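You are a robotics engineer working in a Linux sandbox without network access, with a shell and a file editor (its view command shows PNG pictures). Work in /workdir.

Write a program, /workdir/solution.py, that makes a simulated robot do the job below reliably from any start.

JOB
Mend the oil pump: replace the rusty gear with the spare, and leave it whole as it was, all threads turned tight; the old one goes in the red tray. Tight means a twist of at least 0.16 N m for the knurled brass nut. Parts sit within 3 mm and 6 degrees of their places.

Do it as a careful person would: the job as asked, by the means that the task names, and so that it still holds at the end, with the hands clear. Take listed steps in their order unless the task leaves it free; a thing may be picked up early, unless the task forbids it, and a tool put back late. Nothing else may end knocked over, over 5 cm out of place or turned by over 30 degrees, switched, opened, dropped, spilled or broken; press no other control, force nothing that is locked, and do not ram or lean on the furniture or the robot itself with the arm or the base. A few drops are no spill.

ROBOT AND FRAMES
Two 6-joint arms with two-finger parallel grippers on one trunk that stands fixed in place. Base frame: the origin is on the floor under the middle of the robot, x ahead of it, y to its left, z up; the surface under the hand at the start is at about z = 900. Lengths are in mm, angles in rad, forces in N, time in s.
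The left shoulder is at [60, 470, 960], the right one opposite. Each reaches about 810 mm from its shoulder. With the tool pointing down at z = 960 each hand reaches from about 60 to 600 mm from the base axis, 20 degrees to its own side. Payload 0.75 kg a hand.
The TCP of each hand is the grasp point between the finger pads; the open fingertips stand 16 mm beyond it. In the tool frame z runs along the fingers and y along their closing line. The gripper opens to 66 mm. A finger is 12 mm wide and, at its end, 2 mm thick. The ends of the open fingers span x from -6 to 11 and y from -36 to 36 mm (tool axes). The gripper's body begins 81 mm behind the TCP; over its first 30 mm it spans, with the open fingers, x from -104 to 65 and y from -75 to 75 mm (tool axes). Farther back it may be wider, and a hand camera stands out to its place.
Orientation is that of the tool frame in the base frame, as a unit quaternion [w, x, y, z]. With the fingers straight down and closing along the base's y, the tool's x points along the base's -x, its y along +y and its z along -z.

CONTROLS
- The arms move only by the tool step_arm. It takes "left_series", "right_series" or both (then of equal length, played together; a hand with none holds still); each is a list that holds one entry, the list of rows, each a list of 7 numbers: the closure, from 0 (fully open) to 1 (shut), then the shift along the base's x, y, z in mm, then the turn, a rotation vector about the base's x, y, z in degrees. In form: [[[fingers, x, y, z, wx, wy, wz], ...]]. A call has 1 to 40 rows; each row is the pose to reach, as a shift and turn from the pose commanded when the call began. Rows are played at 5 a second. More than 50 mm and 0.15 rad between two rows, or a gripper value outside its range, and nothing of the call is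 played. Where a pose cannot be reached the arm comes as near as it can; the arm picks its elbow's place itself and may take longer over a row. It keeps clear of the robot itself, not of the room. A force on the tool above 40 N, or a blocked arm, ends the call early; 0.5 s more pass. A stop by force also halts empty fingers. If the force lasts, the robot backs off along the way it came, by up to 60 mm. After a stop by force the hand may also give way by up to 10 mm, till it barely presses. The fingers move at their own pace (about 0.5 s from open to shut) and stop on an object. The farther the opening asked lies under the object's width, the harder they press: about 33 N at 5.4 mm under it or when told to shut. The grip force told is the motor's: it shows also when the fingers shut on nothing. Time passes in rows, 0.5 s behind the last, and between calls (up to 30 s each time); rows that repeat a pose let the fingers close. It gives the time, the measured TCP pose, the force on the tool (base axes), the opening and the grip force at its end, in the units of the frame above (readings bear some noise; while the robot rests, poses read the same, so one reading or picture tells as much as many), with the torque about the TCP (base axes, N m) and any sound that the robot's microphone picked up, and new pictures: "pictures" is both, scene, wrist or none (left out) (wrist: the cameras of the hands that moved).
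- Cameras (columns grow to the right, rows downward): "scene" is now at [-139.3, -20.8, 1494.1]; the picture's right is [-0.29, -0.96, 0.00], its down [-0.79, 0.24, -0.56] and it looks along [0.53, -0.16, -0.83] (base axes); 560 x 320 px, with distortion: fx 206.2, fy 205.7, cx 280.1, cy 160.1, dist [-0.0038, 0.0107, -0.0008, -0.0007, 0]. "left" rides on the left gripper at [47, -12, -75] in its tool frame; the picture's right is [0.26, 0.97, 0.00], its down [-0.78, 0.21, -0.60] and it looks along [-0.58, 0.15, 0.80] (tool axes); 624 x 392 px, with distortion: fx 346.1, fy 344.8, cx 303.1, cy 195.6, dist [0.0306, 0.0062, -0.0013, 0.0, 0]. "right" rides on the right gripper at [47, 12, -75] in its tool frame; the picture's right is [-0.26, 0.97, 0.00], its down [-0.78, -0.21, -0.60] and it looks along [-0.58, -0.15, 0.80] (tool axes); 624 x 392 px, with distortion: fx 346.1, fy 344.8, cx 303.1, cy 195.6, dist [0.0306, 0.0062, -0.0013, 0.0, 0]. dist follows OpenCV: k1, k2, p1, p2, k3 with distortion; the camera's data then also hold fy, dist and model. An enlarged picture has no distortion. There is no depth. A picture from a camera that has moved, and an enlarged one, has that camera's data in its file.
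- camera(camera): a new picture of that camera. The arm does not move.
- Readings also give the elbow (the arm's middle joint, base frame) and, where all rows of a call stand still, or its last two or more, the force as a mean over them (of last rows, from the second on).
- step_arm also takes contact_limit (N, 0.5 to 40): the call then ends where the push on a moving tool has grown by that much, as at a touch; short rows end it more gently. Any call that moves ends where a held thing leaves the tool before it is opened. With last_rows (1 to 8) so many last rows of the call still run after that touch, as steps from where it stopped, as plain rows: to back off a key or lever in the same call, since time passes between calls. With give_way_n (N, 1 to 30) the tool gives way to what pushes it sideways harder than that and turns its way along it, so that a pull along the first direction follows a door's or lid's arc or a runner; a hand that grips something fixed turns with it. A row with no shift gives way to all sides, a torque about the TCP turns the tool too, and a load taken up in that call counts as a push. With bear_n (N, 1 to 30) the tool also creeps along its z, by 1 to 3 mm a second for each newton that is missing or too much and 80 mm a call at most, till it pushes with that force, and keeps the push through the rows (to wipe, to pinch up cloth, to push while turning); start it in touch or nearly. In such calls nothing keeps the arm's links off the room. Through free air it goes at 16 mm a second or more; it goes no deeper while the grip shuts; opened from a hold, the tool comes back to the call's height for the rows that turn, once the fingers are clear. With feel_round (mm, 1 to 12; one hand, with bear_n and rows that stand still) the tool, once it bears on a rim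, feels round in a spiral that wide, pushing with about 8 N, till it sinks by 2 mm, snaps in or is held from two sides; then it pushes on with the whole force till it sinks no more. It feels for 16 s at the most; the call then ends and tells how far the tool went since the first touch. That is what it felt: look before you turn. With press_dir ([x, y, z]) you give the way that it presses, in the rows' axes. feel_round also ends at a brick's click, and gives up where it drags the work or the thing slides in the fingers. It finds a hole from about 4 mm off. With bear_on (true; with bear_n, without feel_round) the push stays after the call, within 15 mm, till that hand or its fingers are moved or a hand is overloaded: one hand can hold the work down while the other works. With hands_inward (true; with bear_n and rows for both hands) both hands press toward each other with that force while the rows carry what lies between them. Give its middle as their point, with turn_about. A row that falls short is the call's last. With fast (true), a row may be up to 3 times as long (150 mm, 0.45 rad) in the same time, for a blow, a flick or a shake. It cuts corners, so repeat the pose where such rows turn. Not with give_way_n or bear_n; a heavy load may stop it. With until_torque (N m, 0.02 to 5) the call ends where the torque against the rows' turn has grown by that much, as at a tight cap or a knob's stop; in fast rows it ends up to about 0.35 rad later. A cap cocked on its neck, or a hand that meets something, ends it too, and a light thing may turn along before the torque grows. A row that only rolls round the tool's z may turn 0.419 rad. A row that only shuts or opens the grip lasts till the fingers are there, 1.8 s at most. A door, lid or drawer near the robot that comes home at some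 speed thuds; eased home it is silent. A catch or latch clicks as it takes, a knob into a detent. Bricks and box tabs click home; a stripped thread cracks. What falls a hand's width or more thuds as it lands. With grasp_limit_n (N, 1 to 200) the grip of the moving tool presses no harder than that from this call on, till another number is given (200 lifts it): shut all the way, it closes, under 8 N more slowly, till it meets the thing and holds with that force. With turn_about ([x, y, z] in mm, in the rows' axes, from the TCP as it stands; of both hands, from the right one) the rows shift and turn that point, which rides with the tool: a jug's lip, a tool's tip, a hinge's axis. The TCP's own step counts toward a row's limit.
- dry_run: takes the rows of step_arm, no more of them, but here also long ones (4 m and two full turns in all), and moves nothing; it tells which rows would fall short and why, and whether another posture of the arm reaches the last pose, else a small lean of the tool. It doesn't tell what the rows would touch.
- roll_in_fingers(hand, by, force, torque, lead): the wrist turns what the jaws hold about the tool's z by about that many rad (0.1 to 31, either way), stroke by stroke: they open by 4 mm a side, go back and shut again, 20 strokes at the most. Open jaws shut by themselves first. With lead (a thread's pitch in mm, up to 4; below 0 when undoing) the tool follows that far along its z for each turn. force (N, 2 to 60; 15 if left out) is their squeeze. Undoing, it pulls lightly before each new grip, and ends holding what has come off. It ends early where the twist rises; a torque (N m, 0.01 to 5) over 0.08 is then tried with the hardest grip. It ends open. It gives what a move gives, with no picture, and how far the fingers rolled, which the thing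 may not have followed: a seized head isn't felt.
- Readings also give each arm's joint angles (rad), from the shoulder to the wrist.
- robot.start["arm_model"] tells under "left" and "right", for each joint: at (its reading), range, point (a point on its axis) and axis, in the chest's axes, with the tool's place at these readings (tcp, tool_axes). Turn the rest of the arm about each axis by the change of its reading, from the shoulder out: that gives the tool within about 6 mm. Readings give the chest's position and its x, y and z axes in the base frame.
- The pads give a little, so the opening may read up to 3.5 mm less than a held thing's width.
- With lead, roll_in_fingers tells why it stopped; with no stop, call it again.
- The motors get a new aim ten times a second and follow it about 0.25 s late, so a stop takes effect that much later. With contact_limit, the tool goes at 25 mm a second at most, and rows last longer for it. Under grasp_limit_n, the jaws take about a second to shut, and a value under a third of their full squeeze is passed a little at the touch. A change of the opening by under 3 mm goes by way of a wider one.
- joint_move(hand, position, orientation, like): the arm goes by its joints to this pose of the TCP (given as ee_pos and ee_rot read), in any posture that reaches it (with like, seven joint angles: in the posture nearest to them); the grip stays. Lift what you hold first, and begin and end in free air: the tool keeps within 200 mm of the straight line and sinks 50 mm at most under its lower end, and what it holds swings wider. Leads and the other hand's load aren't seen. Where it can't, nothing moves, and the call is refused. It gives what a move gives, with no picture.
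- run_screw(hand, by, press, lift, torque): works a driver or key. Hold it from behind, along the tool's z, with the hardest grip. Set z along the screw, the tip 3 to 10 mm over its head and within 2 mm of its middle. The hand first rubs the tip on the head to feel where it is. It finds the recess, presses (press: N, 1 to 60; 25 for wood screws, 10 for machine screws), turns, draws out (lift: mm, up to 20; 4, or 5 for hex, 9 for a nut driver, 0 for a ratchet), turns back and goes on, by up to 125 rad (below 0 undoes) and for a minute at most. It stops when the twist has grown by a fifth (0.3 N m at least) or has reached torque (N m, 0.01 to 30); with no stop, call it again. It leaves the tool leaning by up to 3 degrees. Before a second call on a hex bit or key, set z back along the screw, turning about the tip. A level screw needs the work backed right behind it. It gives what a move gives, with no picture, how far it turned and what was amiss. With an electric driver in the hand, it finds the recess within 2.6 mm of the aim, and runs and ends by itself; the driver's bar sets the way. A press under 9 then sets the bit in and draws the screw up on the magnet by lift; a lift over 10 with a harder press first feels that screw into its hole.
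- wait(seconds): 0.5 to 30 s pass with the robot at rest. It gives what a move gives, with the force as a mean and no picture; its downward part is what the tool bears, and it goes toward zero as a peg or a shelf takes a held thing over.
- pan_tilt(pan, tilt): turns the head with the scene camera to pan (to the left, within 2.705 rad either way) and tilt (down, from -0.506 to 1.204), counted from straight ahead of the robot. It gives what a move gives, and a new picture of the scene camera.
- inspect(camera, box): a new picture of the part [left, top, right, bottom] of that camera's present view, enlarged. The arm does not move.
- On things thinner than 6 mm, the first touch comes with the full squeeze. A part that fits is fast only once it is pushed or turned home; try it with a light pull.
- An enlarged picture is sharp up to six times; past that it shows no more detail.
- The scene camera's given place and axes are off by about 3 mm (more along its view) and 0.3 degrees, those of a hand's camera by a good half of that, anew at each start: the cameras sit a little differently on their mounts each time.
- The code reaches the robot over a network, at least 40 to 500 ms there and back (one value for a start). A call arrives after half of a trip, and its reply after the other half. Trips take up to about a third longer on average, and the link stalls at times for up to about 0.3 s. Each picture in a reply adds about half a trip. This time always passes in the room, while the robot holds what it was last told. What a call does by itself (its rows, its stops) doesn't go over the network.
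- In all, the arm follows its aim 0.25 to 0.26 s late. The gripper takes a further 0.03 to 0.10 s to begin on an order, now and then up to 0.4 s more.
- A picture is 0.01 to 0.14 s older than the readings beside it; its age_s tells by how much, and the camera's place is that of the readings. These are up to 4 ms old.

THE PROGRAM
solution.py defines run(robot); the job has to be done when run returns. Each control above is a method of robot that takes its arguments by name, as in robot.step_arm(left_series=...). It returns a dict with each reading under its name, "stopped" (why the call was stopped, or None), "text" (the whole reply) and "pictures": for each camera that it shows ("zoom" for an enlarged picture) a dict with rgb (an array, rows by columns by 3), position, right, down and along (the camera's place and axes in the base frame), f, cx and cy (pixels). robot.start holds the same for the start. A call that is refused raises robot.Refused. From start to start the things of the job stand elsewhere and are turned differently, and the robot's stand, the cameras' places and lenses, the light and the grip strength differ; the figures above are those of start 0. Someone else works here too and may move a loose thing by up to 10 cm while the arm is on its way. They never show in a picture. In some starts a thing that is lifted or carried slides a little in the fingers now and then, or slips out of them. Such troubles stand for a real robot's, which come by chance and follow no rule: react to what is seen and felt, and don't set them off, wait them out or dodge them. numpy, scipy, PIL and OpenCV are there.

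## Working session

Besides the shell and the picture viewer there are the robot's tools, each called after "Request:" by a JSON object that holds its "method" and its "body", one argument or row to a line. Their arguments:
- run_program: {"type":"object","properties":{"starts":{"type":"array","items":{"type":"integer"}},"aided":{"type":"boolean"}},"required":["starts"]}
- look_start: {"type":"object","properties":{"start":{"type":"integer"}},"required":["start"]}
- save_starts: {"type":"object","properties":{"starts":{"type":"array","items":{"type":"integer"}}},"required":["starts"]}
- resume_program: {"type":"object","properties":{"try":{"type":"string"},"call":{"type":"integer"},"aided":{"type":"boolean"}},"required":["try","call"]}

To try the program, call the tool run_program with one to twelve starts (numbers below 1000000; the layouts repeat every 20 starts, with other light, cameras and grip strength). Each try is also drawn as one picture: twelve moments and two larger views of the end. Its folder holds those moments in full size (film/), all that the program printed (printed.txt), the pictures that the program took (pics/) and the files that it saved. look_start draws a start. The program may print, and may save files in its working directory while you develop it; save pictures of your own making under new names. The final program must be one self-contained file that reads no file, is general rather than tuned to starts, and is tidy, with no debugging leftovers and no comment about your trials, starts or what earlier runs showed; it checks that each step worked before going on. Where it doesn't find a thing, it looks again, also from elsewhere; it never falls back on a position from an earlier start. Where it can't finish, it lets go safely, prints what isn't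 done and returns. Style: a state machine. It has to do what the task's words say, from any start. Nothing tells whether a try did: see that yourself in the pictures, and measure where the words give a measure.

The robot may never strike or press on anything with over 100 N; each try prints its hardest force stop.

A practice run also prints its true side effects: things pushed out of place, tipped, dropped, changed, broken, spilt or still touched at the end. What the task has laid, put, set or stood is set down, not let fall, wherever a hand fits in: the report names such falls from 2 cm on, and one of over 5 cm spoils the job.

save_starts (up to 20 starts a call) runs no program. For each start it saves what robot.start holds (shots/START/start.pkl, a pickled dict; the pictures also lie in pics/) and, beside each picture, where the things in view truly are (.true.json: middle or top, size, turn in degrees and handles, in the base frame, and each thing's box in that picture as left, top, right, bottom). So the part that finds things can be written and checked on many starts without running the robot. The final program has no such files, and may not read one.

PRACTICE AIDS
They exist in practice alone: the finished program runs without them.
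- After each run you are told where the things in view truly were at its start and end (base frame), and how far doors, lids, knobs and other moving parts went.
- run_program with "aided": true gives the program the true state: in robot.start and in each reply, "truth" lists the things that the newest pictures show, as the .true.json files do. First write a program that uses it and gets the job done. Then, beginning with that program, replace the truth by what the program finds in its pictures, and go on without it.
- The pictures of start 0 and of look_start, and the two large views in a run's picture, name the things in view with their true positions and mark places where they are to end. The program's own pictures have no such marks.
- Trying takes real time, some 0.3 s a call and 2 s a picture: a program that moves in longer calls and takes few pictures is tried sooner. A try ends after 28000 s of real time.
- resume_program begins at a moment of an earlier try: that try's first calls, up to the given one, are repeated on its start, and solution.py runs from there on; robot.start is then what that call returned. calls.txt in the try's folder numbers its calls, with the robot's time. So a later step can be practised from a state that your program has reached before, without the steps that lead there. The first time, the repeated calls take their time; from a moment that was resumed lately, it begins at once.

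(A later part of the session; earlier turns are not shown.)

```bash
cd /workdir && ls && cat build.py && cat logw.py && cat src/a_geom.py && cat src/b_vision.py
```

```text
an1.py
an10.py
an2.py
an3.py
an4.py
an5.py
an6.py
an7.py
an8.py
an9.py
ba.py
build.py
crop.py
dev.py
ex
f1.py
f2.py
f3.py
f4.py
f5.py
g1.py
g2.py
g3.py
kin.py
logw.py
mont.py
pics
pm.py
runs
shots
solution.py
src
src_old
start0
t1.py
t2.py
t3.py
t4.py
tab.py
truth.pkl
v
import sys,glob
# build.py [experiment file]: without one, the final program
parts=[open(f).read() for f in sorted(glob.glob('/workdir/src/[a-z]_*.py'))]
src=''.join(parts)
if len(sys.argv)==1: src=''.join(l for l in src.splitlines(True) if '#dev' not in l)
if len(sys.argv)>1:
    src+='\n'+open('/workdir/logw.py').read()+'\nnp.set_printoptions(precision=2,suppress=True,linewidth=200)\n'+open(sys.argv[1]).read()+'''
def run(robot):
    robot=Logged(robot)
    try: main(robot)
    finally: robot.save()
'''
open('/workdir/solution.py','w').write(src); compile(src,'s','exec')
import pickle as _pk, atexit as _ae
class Logged:
    def __init__(s,r):
        s._r=r; s.start=r.start; s.Refused=r.Refused; s.log=[('start',{},s._strip(r.start))]
    def _strip(s,d):
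        o=dict(d)
        if 'pictures' in o: o['pictures']={k:{a:b for a,b in p.items() if a!='rgb'} for k,p in o['pictures'].items()}
        return o
    def __getattr__(s,n):
        f=getattr(s._r,n)
        def g(**k):
            r=f(**k); s.log.append((n,k,s._strip(r))); return r
        return g
    def save(s): _pk.dump(s.log,open('log.pkl','wb'))
import copy
import itertools
import math
from enum import Enum, auto

import cv2
import numpy as np
from scipy.spatial import ConvexHull
from scipy.spatial.transform import Rotation

X, Y, Z = np.eye(3)
DEG = math.pi / 180
BENCH = 900.0            # the bench top; the hand cameras tie each arm's readings to it


class Setback(Exception):
    """A step did not work out. The job goes on from what is found afterwards."""


# ---------------------------------------------------------------- poses

def unit(v):
    return np.asarray(v, float) / (np.linalg.norm(v) + 1e-12)


def turn(vector):
    return cv2.Rodrigues(np.asarray(vector, float))[0]


def turn_vector(R):
    return Rotation.from_matrix(R).as_rotvec()


def turn_onto(a, b):
    """The shortest rotation that takes direction a to direction b."""
    c = np.cross(a, b)
    return turn(unit(c) * math.atan2(np.linalg.norm(c), np.dot(a, b)))


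def angle_between(a, b):
    return math.atan2(np.linalg.norm(np.cross(a, b)), np.dot(a, b))


def wrap(a, period=2 * math.pi):
    return (a + period / 2) % period - period / 2


def heading(v):
    return math.atan2(v[1], v[0])


def level(a):
    return np.array([math.cos(a), math.sin(a), 0.0])


def pose(p=(0, 0, 0), R=None):
    T = np.eye(4)
    T[:3, 3] = p
    if R is not None:
        T[:3, :3] = R
    return T


def inv(T):
    return pose(-T[:3, :3].T @ T[:3, 3], T[:3, :3].T)


def apply(T, points):
    return np.asarray(points, float) @ T[:3, :3].T + T[:3, 3]


def shifted(T, d):
    return pose(T[:3, 3] + d, T[:3, :3])


def moved(T, d):
    """T shifted by d[:3] and turned about its own origin by d[3:], both in the outer axes."""
    return pose(T[:3, 3] + d[:3], turn(d[3:]) @ T[:3, :3])


def difference(A, B):
    """The step d for which moved(B, d) is A."""
    return np.r_[A[:3, 3] - B[:3, 3], turn_vector(A[:3, :3] @ B[:3, :3].T)]


def turned_about(T, point, R):
    return pose(point + R @ (T[:3, 3] - point), R @ T[:3, :3])


def spun(T, angle):
    """T turned about its own z."""
    return T @ pose(R=turn(Z * angle))


def tilt_of(T):
    return angle_between(T[:3, 2], Z)


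def flat(v):
    return float(np.linalg.norm(np.asarray(v)[:2]))


# ---------------------------------------------------------------- pictures and edge fitting

BRIGHT, WARM = 0, 1      # the two channels in which edges are sought: luminance, red minus blue


class View:
    """One picture with its camera: T is the camera's pose, hidden marks pixels to ignore."""

    def __init__(self, picture):
        self.rgb = np.asarray(picture["rgb"])
        self.height, self.width = self.rgb.shape[:2]
        axes = np.array([picture["right"], picture["down"], picture["along"]], float).T
        self.T = pose(picture["position"], Rotation.from_matrix(axes).as_matrix())
        self.f = np.array([picture["f"], picture.get("fy", picture["f"])], float)
        self.c = np.array([picture["cx"], picture["cy"]], float)
        self.dist = np.array(picture.get("dist", np.zeros(5)), float)
        self.hidden = np.zeros((self.height, self.width), bool)
        rgb = self.rgb.astype(np.float32)
        grey = rgb.mean(2)
        self.channels = np.dstack([24 * np.sqrt(grey + 8), 20 * (rgb[..., 0] - rgb[..., 2]) / np.sqrt(grey + 30)])
        self._slopes = {}

    def pixels(self, points):
        """Pixels of points that are given in the camera's own frame."""
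        points = np.asarray(points, float)
        xy = np.clip(points[..., :2] / np.maximum(points[..., 2:], 1.0), -3, 3)
        k1, k2, p1, p2 = self.dist[:4]
        x, y = xy[..., 0], xy[..., 1]
        r2 = np.minimum(x * x + y * y, 2.5)
        radial = 1 + r2 * (k1 + k2 * r2)
        bent = np.stack([x * radial + 2 * p1 * x * y + p2 * (r2 + 2 * x * x),
                         y * radial + 2 * p2 * x * y + p1 * (r2 + 2 * y * y)], -1)
        return bent * self.f + self.c

    def project(self, points):
        return self.pixels(apply(inv(self.T), points))

    def ray(self, pixel):
        K = np.array([[self.f[0], 0, self.c[0]], [0, self.f[1], self.c[1]], [0, 0, 1]])
        xy = cv2.undistortPoints(np.array([[pixel]], float), K, self.dist).ravel()
        return self.T[:3, :3] @ unit([xy[0], xy[1], 1])

    def at_height(self, pixel, z):
        d = self.ray(pixel)
        return self.T[:3, 3] + d * (z - self.T[2, 3]) / min(d[2], -1e-3)

    def shows(self, uv, margin=2):
        u, v = np.rint(uv[..., 0]).astype(int), np.rint(uv[..., 1]).astype(int)
        inside = (u >= margin) & (u < self.width - margin) & (v >= margin) & (v < self.height - margin)
        return inside & ~self.hidden[np.clip(v, 0, self.height - 1), np.clip(u, 0, self.width - 1)]

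    def slope(self, uv, normal, channel, blur):
        """How steeply each sample's channel falls along its normal, at the pixels uv (samples x places x 2)."""
        if blur not in self._slopes:
            soft = cv2.GaussianBlur(self.channels, (0, 0), blur)
            both = [cv2.Sobel(soft, cv2.CV_32F, *order, ksize=3) for order in ((1, 0), (0, 1))]
            self._slopes[blur] = np.dstack(both) * (math.hypot(blur, 1) / 3.2)
        uv = uv.astype(np.float32)
        g = cv2.remap(self._slopes[blur], uv[..., 0], uv[..., 1], cv2.INTER_LINEAR)
        warm = (channel == WARM)[:, None]
        return -(np.where(warm, g[..., 1], g[..., 0]) * normal[:, :1] + np.where(warm, g[..., 3], g[..., 2]) * normal[:, 1:])


class Solid:
    """A convex piece of a part. cue = (channel, sign, weight) tells how its outline shows:
    sign 1 where the piece is higher in that channel than its background, -1 lower, 0 either."""

    def __init__(self, points, cue=None):
        points = np.asarray(points, float)
        hull = ConvexHull(points)
        self.cue, self.corners = cue, points[hull.vertices]
        self.middle = self.corners.mean(0)
        self.radius = np.linalg.norm(self.corners - self.middle, axis=1).max()
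        self.planes, face = np.unique(hull.equations.round(5), axis=0, return_inverse=True)
        face = face.ravel()
        edges = np.array([(face[i], face[j], *np.delete(hull.simplices[i], k)) for i, around in enumerate(hull.neighbors)
                          for k, j in enumerate(around) if i < j and face[i] != face[j]])
        self.faces, self.ends = edges[:, :2], points[edges[:, 2:]]

    def at(self, T):
        other = copy.copy(self)
        other.corners, other.middle, other.ends = (apply(T, p) for p in (self.corners, self.middle, self.ends))
        normals = self.planes[:, :3] @ T[:3, :3].T
        other.planes = np.c_[normals, self.planes[:, 3] - normals @ T[:3, 3]]
        return other

    def gap(self, other):
        """The distance to another solid, or somewhat less."""
        coarse = math.dist(self.middle, other.middle) - self.radius - other.radius
        if coarse > 20:
            return coarse
        return max((b.corners @ a.planes[:, :3].T + a.planes[:, 3]).min(0).max() for a, b in ((self, other), (other, self)))

    def outline(self, eye):
        front = self.planes[:, :3] @ eye + self.planes[:, 3] > 0
        return self.ends[front[self.faces[:, 0]] != front[self.faces[:, 1]]]

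    def entry(self, eye, rays, margin=0.0):
        """The part of each ray's length at which it enters the solid; infinite where it does not."""
        start = self.planes[:, :3] @ eye + self.planes[:, 3] + margin
        rate = rays @ self.planes[:, :3].T
        cross = -start / np.where(np.abs(rate) < 1e-9, 1e-9, rate)
        enter = np.where(rate < 0, cross, 0).max(1, initial=0)
        return np.where(enter < np.where(rate >= 0, cross, 1).min(1, initial=1), enter, np.inf)

    def hides(self, eye, points):
        rays = points - eye
        reach = np.clip(rays @ (self.middle - eye) / (rays ** 2).sum(1), 0, 1)
        hidden = np.linalg.norm(eye + rays * reach[:, None] - self.middle, axis=1) < self.radius
        if hidden.any():
            hidden[hidden] = self.entry(eye, rays[hidden], 0.25) < 1
        return hidden


class Line:
    """A crease on a face of a part, seen from the side that `facing` points to; the cue is that of its inside."""

    def __init__(self, points, cue, facing=Z, closed=True, inside=None):
        points = np.asarray(points, float)
        self.ends = np.stack([points, np.roll(points, -1, 0)], 1)[:None if closed else -1]
        self.middle = points.mean(0) if inside is None else np.asarray(inside, float)
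        self.cue, self.facing = cue, np.asarray(facing, float)

    def at(self, T):
        other = copy.copy(self)
        other.ends, other.middle, other.facing = apply(T, self.ends), apply(T, self.middle), T[:3, :3] @ self.facing
        return other

    def outline(self, eye):
        return self.ends if (eye - self.middle) @ self.facing > 0 else self.ends[:0]


def placed(shape, T):
    return [piece.at(T) for piece in shape]


class Edges:
    """Points on the edges of a part that a view should show, in the part's own frame.
    Others are solids, in the outer frame, that may stand in the way."""

    def __init__(self, view, part, T, others=(), spacing=4.0):
        local = inv(view.T) @ T
        eye = inv(local)[:3, 3]
        rows = [np.zeros((0, 12))]
        for piece in part:
            ends = piece.outline(eye) if piece.cue else ()
            if not len(ends):
                continue
            length = np.linalg.norm(np.diff(view.pixels(apply(local, ends)), axis=1)[:, 0], axis=1)
            length = np.minimum(length, 900) + 1e-6
            total = np.cumsum(length)
            marks = np.arange(spacing / 2, total[-1], spacing)
            k = np.searchsorted(total, marks)
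            along = ends[k, 1] - ends[k, 0]
            at = ends[k, 1] - along * ((total[k] - marks) / length[k])[:, None]
            along /= np.linalg.norm(along, axis=1, keepdims=True)
            rows.append(np.c_[at, along, np.tile(np.r_[piece.middle, piece.cue], (len(k), 1))])
        rows = np.vstack(rows)
        seen = apply(local, rows[:, :3])
        rows = rows[(seen[:, 2] > 15) & view.shows(view.pixels(seen), -12)]
        for solid in part:
            if isinstance(solid, Solid):
                rows = rows[~solid.hides(eye, rows[:, :3])]
        for solid in others:
            rows = rows[~solid.hides(view.T[:3, 3], apply(T, rows[:, :3]))]
        self.points, self.along, self.inside = rows[:, :3], rows[:, 3:6], rows[:, 6:9]
        self.channel, self.sign, self.weight = rows[:, 9:].T
        self.view = view

    def image(self, T):
        """Pixels of the samples and their outward normals, for the part at T."""
        local = inv(self.view.T) @ T
        uv, ahead, inside = (self.view.pixels(apply(local, p))
                             for p in (self.points, self.points + 0.3 * self.along, self.inside))
        normal = (ahead - uv)[:, ::-1] * [1, -1]
        normal /= np.linalg.norm(normal, axis=1, keepdims=True) + 1e-9
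        return uv, normal * np.where(((uv - inside) * normal).sum(1) < 0, -1, 1)[:, None]

    def contrast(self, uv, normal, blur):
        s = self.view.slope(uv, normal, self.channel, blur)
        return np.where(self.sign[:, None] == 0, np.abs(s), s * self.sign[:, None]) * self.view.shows(uv)

    def seek(self, T, reach):
        """For each sample: its normal, the pixel of the nearest strong edge along it, a weight, and its most weight."""
        uv, normal = self.image(T)
        step = max(0.5, reach / 10)
        offsets = np.arange(-reach - step, reach + 1.5 * step, step)
        s = self.contrast(uv[:, None] + normal[:, None] * offsets[:, None], normal, 0.7 if reach < 5 else 1.4)
        before, here, after = s[:, :-2], s[:, 1:-1], s[:, 2:]
        peak = (here >= before) & (here > after) & (here > 2) & (before != 0) & (after != 0)
        merit = np.where(peak, np.abs(here) / (np.abs(here) + 40) * np.exp(-(offsets[1:-1] / reach) ** 2), 0)
        i, k = np.arange(len(uv)), merit.argmax(1)
        a, b, c = before[i, k], here[i, k], after[i, k]
        offset = offsets[k + 1] + step * np.clip(0.5 * (a - c) / np.minimum(a - 2 * b + c, -1e-6), -0.5, 0.5)
        weight = np.where(peak[i, k], b * b / (b * b + 150), 0) * self.weight
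        return normal, uv + normal * offset[:, None], weight, self.view.shows(uv) * self.weight

    def jacobian(self, T, normal):
        """Pixels along each normal for a shift and turn of the part (outer axes, about its origin)."""
        arm = self.points @ T[:3, :3].T
        seen = apply(inv(self.view.T), arm + T[:3, 3])
        depth = np.maximum(seen[:, 2:], 1.0)
        g = normal * self.view.f / depth
        g = np.c_[g, -(g * seen[:, :2] / depth).sum(1)] @ self.view.T[:3, :3].T
        return np.c_[g, np.cross(arm, g)]


class Fit:
    """A fitted pose: support is the weight of the edge samples that agree with it, share its part of those in view."""

    def __init__(self, T, support=0.0, share=0.0):
        self.T, self.support, self.share = T, support, share
        self.merit = support * math.sqrt(share)

    def holds(self, support, share):
        return self.support >= support and self.share >= share


def best_of(fits, default=None):
    return max(fits, key=lambda fit: fit.merit, default=Fit(default))


def spread(mm, degrees, about=(0, 0, 0)):
    """The inverse covariance of a pose that is known to about so many mm and degrees (one value, or one an axis),
    where its turns go about a point that lies so far from its origin."""
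    carry = np.eye(6)
    carry[:3, 3:] = np.cross(np.eye(3), about).T
    return carry.T @ np.diag(1 / np.r_[np.ones(3) * mm, np.radians(np.ones(3) * degrees)] ** 2) @ carry


def refine(view, part, T, prior, others=(), reaches=(7, 4, 2.5)):
    """Pulls the pose T of a part onto the edges of a view; prior is the inverse covariance of T."""
    first = T
    for reach in reaches:
        edges = Edges(view, part, T, others)
        if not len(edges.points):
            return Fit(T)
        normal, target, weight, shown = edges.seek(T, reach)
        scale = max(0.5, reach / 4)
        for _ in range(4):
            miss = ((target - edges.image(T)[0]) * normal).sum(1)
            J = edges.jacobian(T, normal)
            w = weight / (1 + (miss / scale) ** 2) / (2.5 * scale) ** 2
            T = moved(T, np.linalg.solve(J.T @ (J * w[:, None]) + prior, J.T @ (miss * w) - prior @ difference(T, first)))
    support = weight @ np.exp(-(miss / 1.3) ** 2)
    return Fit(T, support, support / max(shown.sum(), 1.0))


def candidates(view, part, guesses, pixels, others, keep, on_level):
    """Slides each guessed pose across the picture by up to so many pixels; returns the best matching poses."""
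    step = 2.0 if pixels < 25 else 3.0
    line = np.arange(-math.ceil(pixels / step), math.ceil(pixels / step) + 1) * step
    shifts = np.stack(np.meshgrid(line, line), -1).reshape(-1, 2)
    peaks = []
    for T in guesses:
        e = Edges(view, part, T, others, spacing=6.0)
        if len(e.points) < 5:
            continue
        uv, normal = e.image(T)
        s = e.contrast(uv[:, None] + shifts, normal, 1.8)
        score = (e.weight @ (s / (np.abs(s) + 20))).reshape(len(line), -1).astype(np.float32)
        tops = np.flatnonzero(score >= cv2.dilate(score, np.ones((5, 5), np.uint8)))
        sight = apply(T, np.median(e.points, 0)) - view.T[:3, 3]
        for k in tops[np.argsort(-score.flat[tops])[:2]]:
            shift = view.T[:3, :2] @ (shifts[k] / view.f * (sight @ view.T[:3, 2]))
            if on_level:
                shift -= (sight + shift) * shift[2] / min((sight + shift)[2], -20)
            peaks.append((score.flat[k], shifted(T, shift)))
    return [T for _, T in sorted(peaks, key=lambda peak: -peak[0])[:keep]]


def locate(view, part, guesses, pixels, prior, others=(), keep=4, on_level=False):
    """The best fit of a part that lies within so many pixels of one of the guessed poses (on_level: and at its height)."""
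    fits = [refine(view, part, T, prior, others) for T in candidates(view, part, guesses, pixels, others, keep, on_level)]
    return refine(view, part, best_of(fits, guesses[0]).T, prior, others, (3, 2))


class Map:
    """A view laid out on a level plane in front of the robot. Its tints are redness, yellowness and
    brightness, each counted from that of the bare bench."""

    CELL = 2.5

    def __init__(self, view, z):
        x, y = np.meshgrid(np.arange(120, 800, self.CELL), np.arange(-800, 700, self.CELL), indexing="ij")
        self.points = np.dstack([x, y, np.full(x.shape, z)])
        self.eye = view.T[:3, 3]
        seen = apply(inv(view.T), self.points)
        uv = view.pixels(seen).astype(np.float32)
        self.shown = view.shows(uv) & (seen[..., 2] > 20)
        rgb = cv2.remap(cv2.GaussianBlur(view.rgb, (0, 0), 0.7), uv[..., 0], uv[..., 1], cv2.INTER_LINEAR).astype(np.float32)
        total = rgb.sum(2) + 30
        self.tints = np.dstack([(rgb[..., 0] - rgb[..., 1]) / total, (rgb[..., 1] - rgb[..., 2]) / total, np.log(total) / 5])
        ahead = self.shown & (np.abs(x - 450) < 170) & (np.abs(y) < 500)
        if ahead.any():
            self.tints -= np.median(self.tints[ahead], 0)

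    def blurred(self, values, mm):
        return cv2.GaussianBlur((values * self.shown).astype(np.float32), (0, 0), mm / self.CELL)

    def blobs(self, tint, radius, known, near=None):
        """Places of patches with that tint and about that size, the likeliest first.
        What the known solids account for counts less."""
        off = np.minimum(self.tints - tint, [1, 1, 0.03])
        like = np.exp(-(off ** 2).sum(2) / (2 * 0.06 ** 2))
        score = self.blurred(like, radius / 2) - self.blurred(like, radius * 1.3)
        window = np.ones((2 * int(radius / self.CELL) + 1,) * 2, np.uint8)
        peaks = (score >= cv2.dilate(score, window)) & (score > 0.04)
        points, score = self.points[peaks], score[peaks]
        score[np.any([solid.hides(self.eye, points) for solid in known] or [score < 0], 0)] *= 0.4
        if near is not None:
            score = score * (0.2 + np.exp(-((points - near)[:, :2] ** 2).sum(1) / 150.0 ** 2))
        return points[np.argsort(-score)]

    def roughness(self):
        """How much outline there is round each cell: little on the bare bench."""
        slope = np.linalg.norm(np.gradient(self.tints, axis=(0, 1)), axis=0).max(2)
        return self.blurred(np.clip(slope - 0.008, 0, 0.02) / 0.02, 12)

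    def brink(self, point):
        """The bench's front edge before a point on it, where the lit top ends: (a point of the edge, the way inward)."""
        out, side = np.meshgrid(np.arange(60, 300, self.CELL), np.arange(-250, 400, 5.0), indexing="ij")
        profiles = []
        for inward in map(level, np.arange(-20, 21, 2) * DEG):
            at = point - out[..., None] * inward + side[..., None] * np.cross(Z, inward)
            cell = ((at - self.points[0, 0]) / self.CELL).astype(np.float32)
            light = cv2.remap(self.tints[..., 2], cell[..., 1], cell[..., 0], cv2.INTER_LINEAR, borderMode=cv2.BORDER_REPLICATE)
            profiles.append((np.median(light, 1), inward))
        profile, inward = max(profiles, key=lambda p: (np.diff(p[0]) ** 2).sum())
        dark = profile < np.median(profile[:10]) - 0.035
        return point - out[dark.argmax(), 0] * inward, inward
```

```bash
cd /workdir && cat src/c_parts.py && cat src/d_kin.py
```

```text
# ---------------------------------------------------------------- the parts, each in its own frame (mm)

STUDS = [(-52, -36), (52, 36), (52, -36), (-52, 36)]     # crosswise
DRIVER, IDLER = (-18, 0), (18, 0)
GEAR_SEAT = 17.0         # heights over the bench: a gear's foot in its bore,
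FACE = 46.0              # the body's joint face,
COVER_TOP = 53.0         # the nuts' seat,
STUD_TOP = 64.0
SHAFT_TOP = 88.0
TEETH_FOOT = 10.5        # over a gear's foot
TOOTH = 30 * DEG
PITCH = 1.25
THREAD = 8.0             # a nut's rise from its seat to where it runs off the thread


def circle(r, z, at=(0, 0), n=24):
    a = np.arange(n) * 2 * math.pi / n
    return np.c_[at[0] + r * np.cos(a), at[1] + r * np.sin(a), np.full(n, float(z))]


def rounded(half_x, half_y, r, z, n=5):
    corners = []
    for k, (sx, sy) in enumerate(((1, 1), (-1, 1), (-1, -1), (1, -1))):
        a = (k + np.linspace(0, 1, n + 1)) * math.pi / 2
        corners.append(np.c_[sx * (half_x - r) + r * np.cos(a), sy * (half_y - r) + r * np.sin(a), np.full(n + 1, float(z))])
    return np.vstack(corners)


def cylinder(r, z0, z1, cue=None, at=(0, 0)):
    return Solid(np.r_[circle(r, z0, at), circle(r, z1, at)], cue)


def slab(half_x, half_y, r, z0, z1, cue=None):
    return Solid(np.r_[rounded(half_x, half_y, r, z0), rounded(half_x, half_y, r, z1)], cue)


def box(xs, ys, zs, cue=None):
    return Solid(list(itertools.product(xs, ys, zs)), cue)


def teeth(channel):
    profile = np.array([[13.7, -2.25], [14.7, -2.25], [18, -1.9], [20.5, -0.7], [20.5, 0.7], [18, 1.9], [14.7, 2.25], [13.7, 2.25]])
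    low, high = (np.c_[profile, np.full(len(profile), z)] for z in (TEETH_FOOT, 28.4))
    tooth = [Solid(np.r_[low[1:-1], high[1:-1]], (channel, 1, 0.5)), Line(high[1:-1], (channel, 1, 1), closed=False),
             Line(low[1:-1], (channel, 1, 1), -Z, closed=False)]
    return [piece for k in range(12) for piece in placed(tooth, spun(pose(), k * TOOTH))]


def gear_shape(channel):
    return teeth(channel) + [cylinder(14.9, TEETH_FOOT, 28.4), cylinder(6.9, 1, TEETH_FOOT, (channel, 1, 0.5)),
                             Solid(np.r_[circle(6.9, 28.4), circle(6.9, 46.2), circle(5.4, 48)], (BRIGHT, 0, 1)),
                             Line(circle(5.4, 48), (BRIGHT, 0, 0.5))]


def cover_shape():
    return [Solid(np.r_[rounded(65, 49, 13, 0.6), rounded(65, 49, 13, 6), rounded(64, 48, 12, 7)], (BRIGHT, 1, 1)),
            slab(31.9, 13.5, 13.4, 7, 18.9), Line(rounded(31.9, 13.45, 13.35, 18.9), (BRIGHT, 1, 0.5)),
            cylinder(11.2, 18.9, 21.5, None, IDLER), Line(circle(11.2, 21.5, IDLER), (BRIGHT, 1, 1)),
            Line(circle(7.85, 18.9, DRIVER), (BRIGHT, -1, 1)), *(Line(circle(4.9, 7, at), (BRIGHT, -1, 0.5)) for at in STUDS)]


def body_shape():
    shape = [slab(94.85, 69.85, 1, 0, 10.9), Line(rounded(94.85, 69.85, 1, 10.9), (BRIGHT, 0, 0.5)),
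             slab(64.75, 48.65, 12.2, 10.9, 45, (WARM, -1, 1)), cylinder(6.8, FACE, SHAFT_TOP - 1, (BRIGHT, 0, 0.4), DRIVER)]
    for s in (-1, 1):
        shape += [box((55 * s, 87.6 * s), (-13.4, 13.4), (10.9, 19.1), (WARM, -1, 1)),
                  cylinder(6.2, 19.1, 24.8, (WARM, 1, 0.4), (s * 77, 0)),
                  Solid(np.r_[circle(9.4, s * 51, (0, 28.7)), circle(9.4, s * 59.7, (0, 28.7))][:, [0, 2, 1]], (WARM, 1, 0.4))]
    return shape + [Solid(np.r_[circle(3.9, FACE, at), circle(3.9, STUD_TOP - 1.2, at), circle(2.9, STUD_TOP - 0.2, at)], (BRIGHT, 0, 1))
                    for at in STUDS]


def open_face():
    a = np.linspace(-1, 1, 30) * (math.pi - math.acos(18 / 21.6))
    return [Line(rounded(65, 49, 13, FACE), (BRIGHT, 0, 1)),
            *(Line(np.c_[s * (18 + 21.6 * np.cos(a)), 21.6 * np.sin(a), np.full(len(a), FACE)], (BRIGHT, -1, 1),
                   closed=False, inside=(s * 18, 0, FACE)) for s in (1, -1))]


class Kind:
    """What is known of one sort of thing: its edges (shape), the room it takes (bulk), its tint, the spins
    about its axis that look different, the tilts at which it can rest, and where it is gripped (holds:
    a point on it, its width there, and the range of the fingers' lean against its axis)."""

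    def __init__(self, shape, bulk, tint, radius, spins, tilts=(), holds=(), azimuths=range(0, 360, 15)):
        self.shape, self.bulk, self.tint, self.radius, self.holds = shape, bulk, np.array(tint), radius, holds
        self.spins, self.tilts, self.azimuths = (np.radians(list(a)) for a in (spins, tilts, azimuths))
        self.corners = np.vstack([solid.corners for solid in bulk])
        self.middle = (self.corners.min(0) + self.corners.max(0)) / 2

    def resting(self, point, R=np.eye(3)):
        """The pose, turned by R, in which it rests on a level surface with its middle over that point."""
        return pose([*(point - R @ self.middle)[:2], point[2] - (self.corners @ R[2]).min()], R)


NUT_BULK = [cylinder(10.8, 6.8, 18.4, (WARM, 1, 1)), cylinder(7.3, 0, 6.8, (WARM, 1, 0.7))]
NUT = Kind(NUT_BULK + [Line(circle(4.13, 18.4), (BRIGHT, -1, 1)), Line(circle(4.13, 0), (BRIGHT, -1, 1), -Z)], NUT_BULK,
           (0.065, 0.15, 0.1), 12, [0], (90, 180), [((0, 0, 12.6), 21.6, (0, 180))])
GEAR_BULK = [cylinder(20.5, TEETH_FOOT, 28.4), cylinder(6.9, 0, 48)]
SPARE, RUSTY = (Kind(gear_shape(channel), GEAR_BULK, tint, 22, (0, 10, 20), (40, 90, 124, 180),
                     [((0, 0, 40), 13.8, (0, 75)), ((0, 0, 19.5), 41, (100, 180))])
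                for channel, tint in ((BRIGHT, (-0.015, 0, 0.13)), (WARM, (0.17, 0.11, 0.08))))
COVER = Kind(cover_shape(), [slab(65, 49, 13, 0, 7), slab(32, 13.5, 13, 7, 21.5)], (-0.02, -0.02, 0.19), 52,
             range(0, 360, 15), holds=[((-4, 0, 17.5), 27, (0, 30))], azimuths=(180, 0))
BODY, OPEN_FACE = body_shape(), open_face()
DRIVER_TEETH = [piece for piece in teeth(BRIGHT) if isinstance(piece, Line)]
PUMP = Kind(BODY + placed(COVER.shape, pose(Z * FACE)) + [p for at in STUDS for p in placed(NUT.shape, pose([*at, COVER_TOP]))],
            [slab(95, 70, 1, 0, 11), slab(65, 49, 12, 11, FACE), box((-88, 88), (-14, 14), (11, 25)), box((-10, 10), (-60, 60), (19, 38)),
             cylinder(7, FACE, SHAFT_TOP, None, DRIVER), *(cylinder(4, FACE, STUD_TOP, None, at) for at in STUDS)],
            COVER.tint, 60, range(0, 360, 12))
TRAY = Kind([Solid(np.r_[rounded(69.3, 54, 11, 0), rounded(70.6, 55.6, 11, 29.5)], (WARM, 1, 1)),
             Line(rounded(67.4, 52.4, 8, 29.5), (BRIGHT, 0, 0.3))],
            [box((-70, 70), (-55, 55), (0, 4)), *(box((s * 63, s * 71), (-56, 56), (0, 30)) for s in (1, -1)),
             *(box((-71, 71), (s * 48, s * 56), (0, 30)) for s in (1, -1))], (0.37, 0.01, 0.11), 60, range(0, 180, 12))
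BLOCK = Kind([slab(50, 50, 4.5, 0, 18, (WARM, 1, 1)), Line(circle(7.2, 18), (BRIGHT, -1, 1))], [slab(50, 50, 4.5, 0, 18)],
             (0.04, 0.09, 0.18), 52, range(0, 90, 10))
LEAFLET = Kind([Line([[-211, -99, 0], [211, -99, 0], [211, 53, 263], [-211, 53, 263]], (BRIGHT, 1, 1), (0, -0.87, 0.5))],
               [Solid([[x, y, z] for x in (-222, 222) for y, z in ((-110, 0), (48, 274), (108, 0))])],
               (-0.01, 0, 0.21), 170, range(-170, 0, 8))


# ---------------------------------------------------------------- the gripper, in the tool frame

def both_fingers(points, opening):
    """Points of a finger, with y counted outward from its pad, on either side."""
    return [(np.array(points, float) + Y * opening / 2) * [1, side, 1] for side in (1, -1)]


def finger_edges(opening):
    corners = [[17.9, 5.8, -35], [8.35, 0, 16], [-1.3, -0.2, 15.3], [-19.2, 4.7, -35], [8.3, 1.8, 16], [18.6, 24.1, -35]]
    return [Line(points, (BRIGHT, 0, weight), -Z, False, (far + ridge) / 2)
            for near, tip, heel, far, back, ridge in both_fingers(corners, opening)
            for points, weight in (([tip, heel, far], 1), ([back, ridge], 1), ([tip, near], 0.5))]


FINGER = [[8.5, 0, 16], [-1.5, 0, 16], [8.5, 2, 16], [-1.5, 2, 16], [20, 5, -45], [-23, 4, -45], [21, 29, -45], [-23, 29, -45]]
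FINGER_ROOT = [[32, -1.5, -47], [35, 40, -47], [-30, -1.5, -47], [-30, 40, -47], [-30, -1.5, -70], [25, -1.5, -70], [-30, 40, -70]]
FINGER_BULK = [[Solid(points) for points in both_fingers(part, 0)] for part in (FINGER, FINGER_ROOT)]
HAND_BULK = [Solid([[x, s * y, z] for x, y in ((65, 40), (35, 75), (-35, 75), (-104, 45)) for s in (1, -1) for z in (-81, -125)]),
             box((33, 62), (-27, 27), (-81, -62)), cylinder(55, -240, -125)]


def gripper_bulk(T, opening):
    return placed(HAND_BULK, T) + [solid.at(T @ pose(Y * side * opening / 2))
                                   for pair in FINGER_BULK for solid, side in zip(pair, (1, -1))]


# ---------------------------------------------------------------- the arms

JOINTS = [0, 1, 3, 4, 5, 6]      # the third reading is no joint
WRIST = 200.0                    # from the wrist's centre to the TCP
REACH = 595.0                    # the farthest that the wrist is taken from the shoulder


def from_quaternion(q):
    return Rotation.from_quat([q[1], q[2], q[3], q[0]]).as_matrix()


def to_quaternion(R):
    x, y, z, w = Rotation.from_matrix(R).as_quat()
    return [float(w), float(x), float(y), float(z)]


class Chain:
    """Forward and inverse kinematics of one arm, from the model that the robot gives."""

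    def __init__(self, start, hand):
        model, chest = start["arm_model"][hand], np.array(start["chest position"], float)
        self.at = np.array(model["at"])[JOINTS]
        self.points = np.array(model["point"])[JOINTS] + chest
        self.axes = np.array([unit(axis) for axis in np.array(model["axis"])[JOINTS]])
        self.range = np.array(model["range"])[JOINTS]
        self.tool = pose(model["tcp"] + chest, Rotation.from_matrix(np.array(model["tool_axes"]).T).as_matrix())
        self.shoulder = self.points[1]

    def forward(self, q):
        """The tool's pose, its Jacobian, and a point on each joint's axis."""
        T, axes, points = np.eye(4), np.zeros((6, 3)), np.zeros((6, 3))
        for i in range(6):
            axes[i], points[i] = T[:3, :3] @ self.axes[i], T[:3, :3] @ self.points[i] + T[:3, 3]
            R = turn(self.axes[i] * (q[i] - self.at[i]))
            T = T @ pose(self.points[i] - R @ self.points[i], R)
        T = T @ self.tool
        return T, np.vstack([np.cross(axes, T[:3, 3] - points).T, axes.T]), points

    def inverse(self, T, q):
        q = np.array(q, float)
        for _ in range(40):
            here, J, _ = self.forward(q)
            step = np.linalg.lstsq(J, difference(T, here), rcond=None)[0]
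            q += step * min(1, 0.3 / (np.abs(step).max() + 1e-12))
            q[2] = max(q[2], 0.03)
            if np.abs(step).max() < 1e-5:
                break
        return q
```

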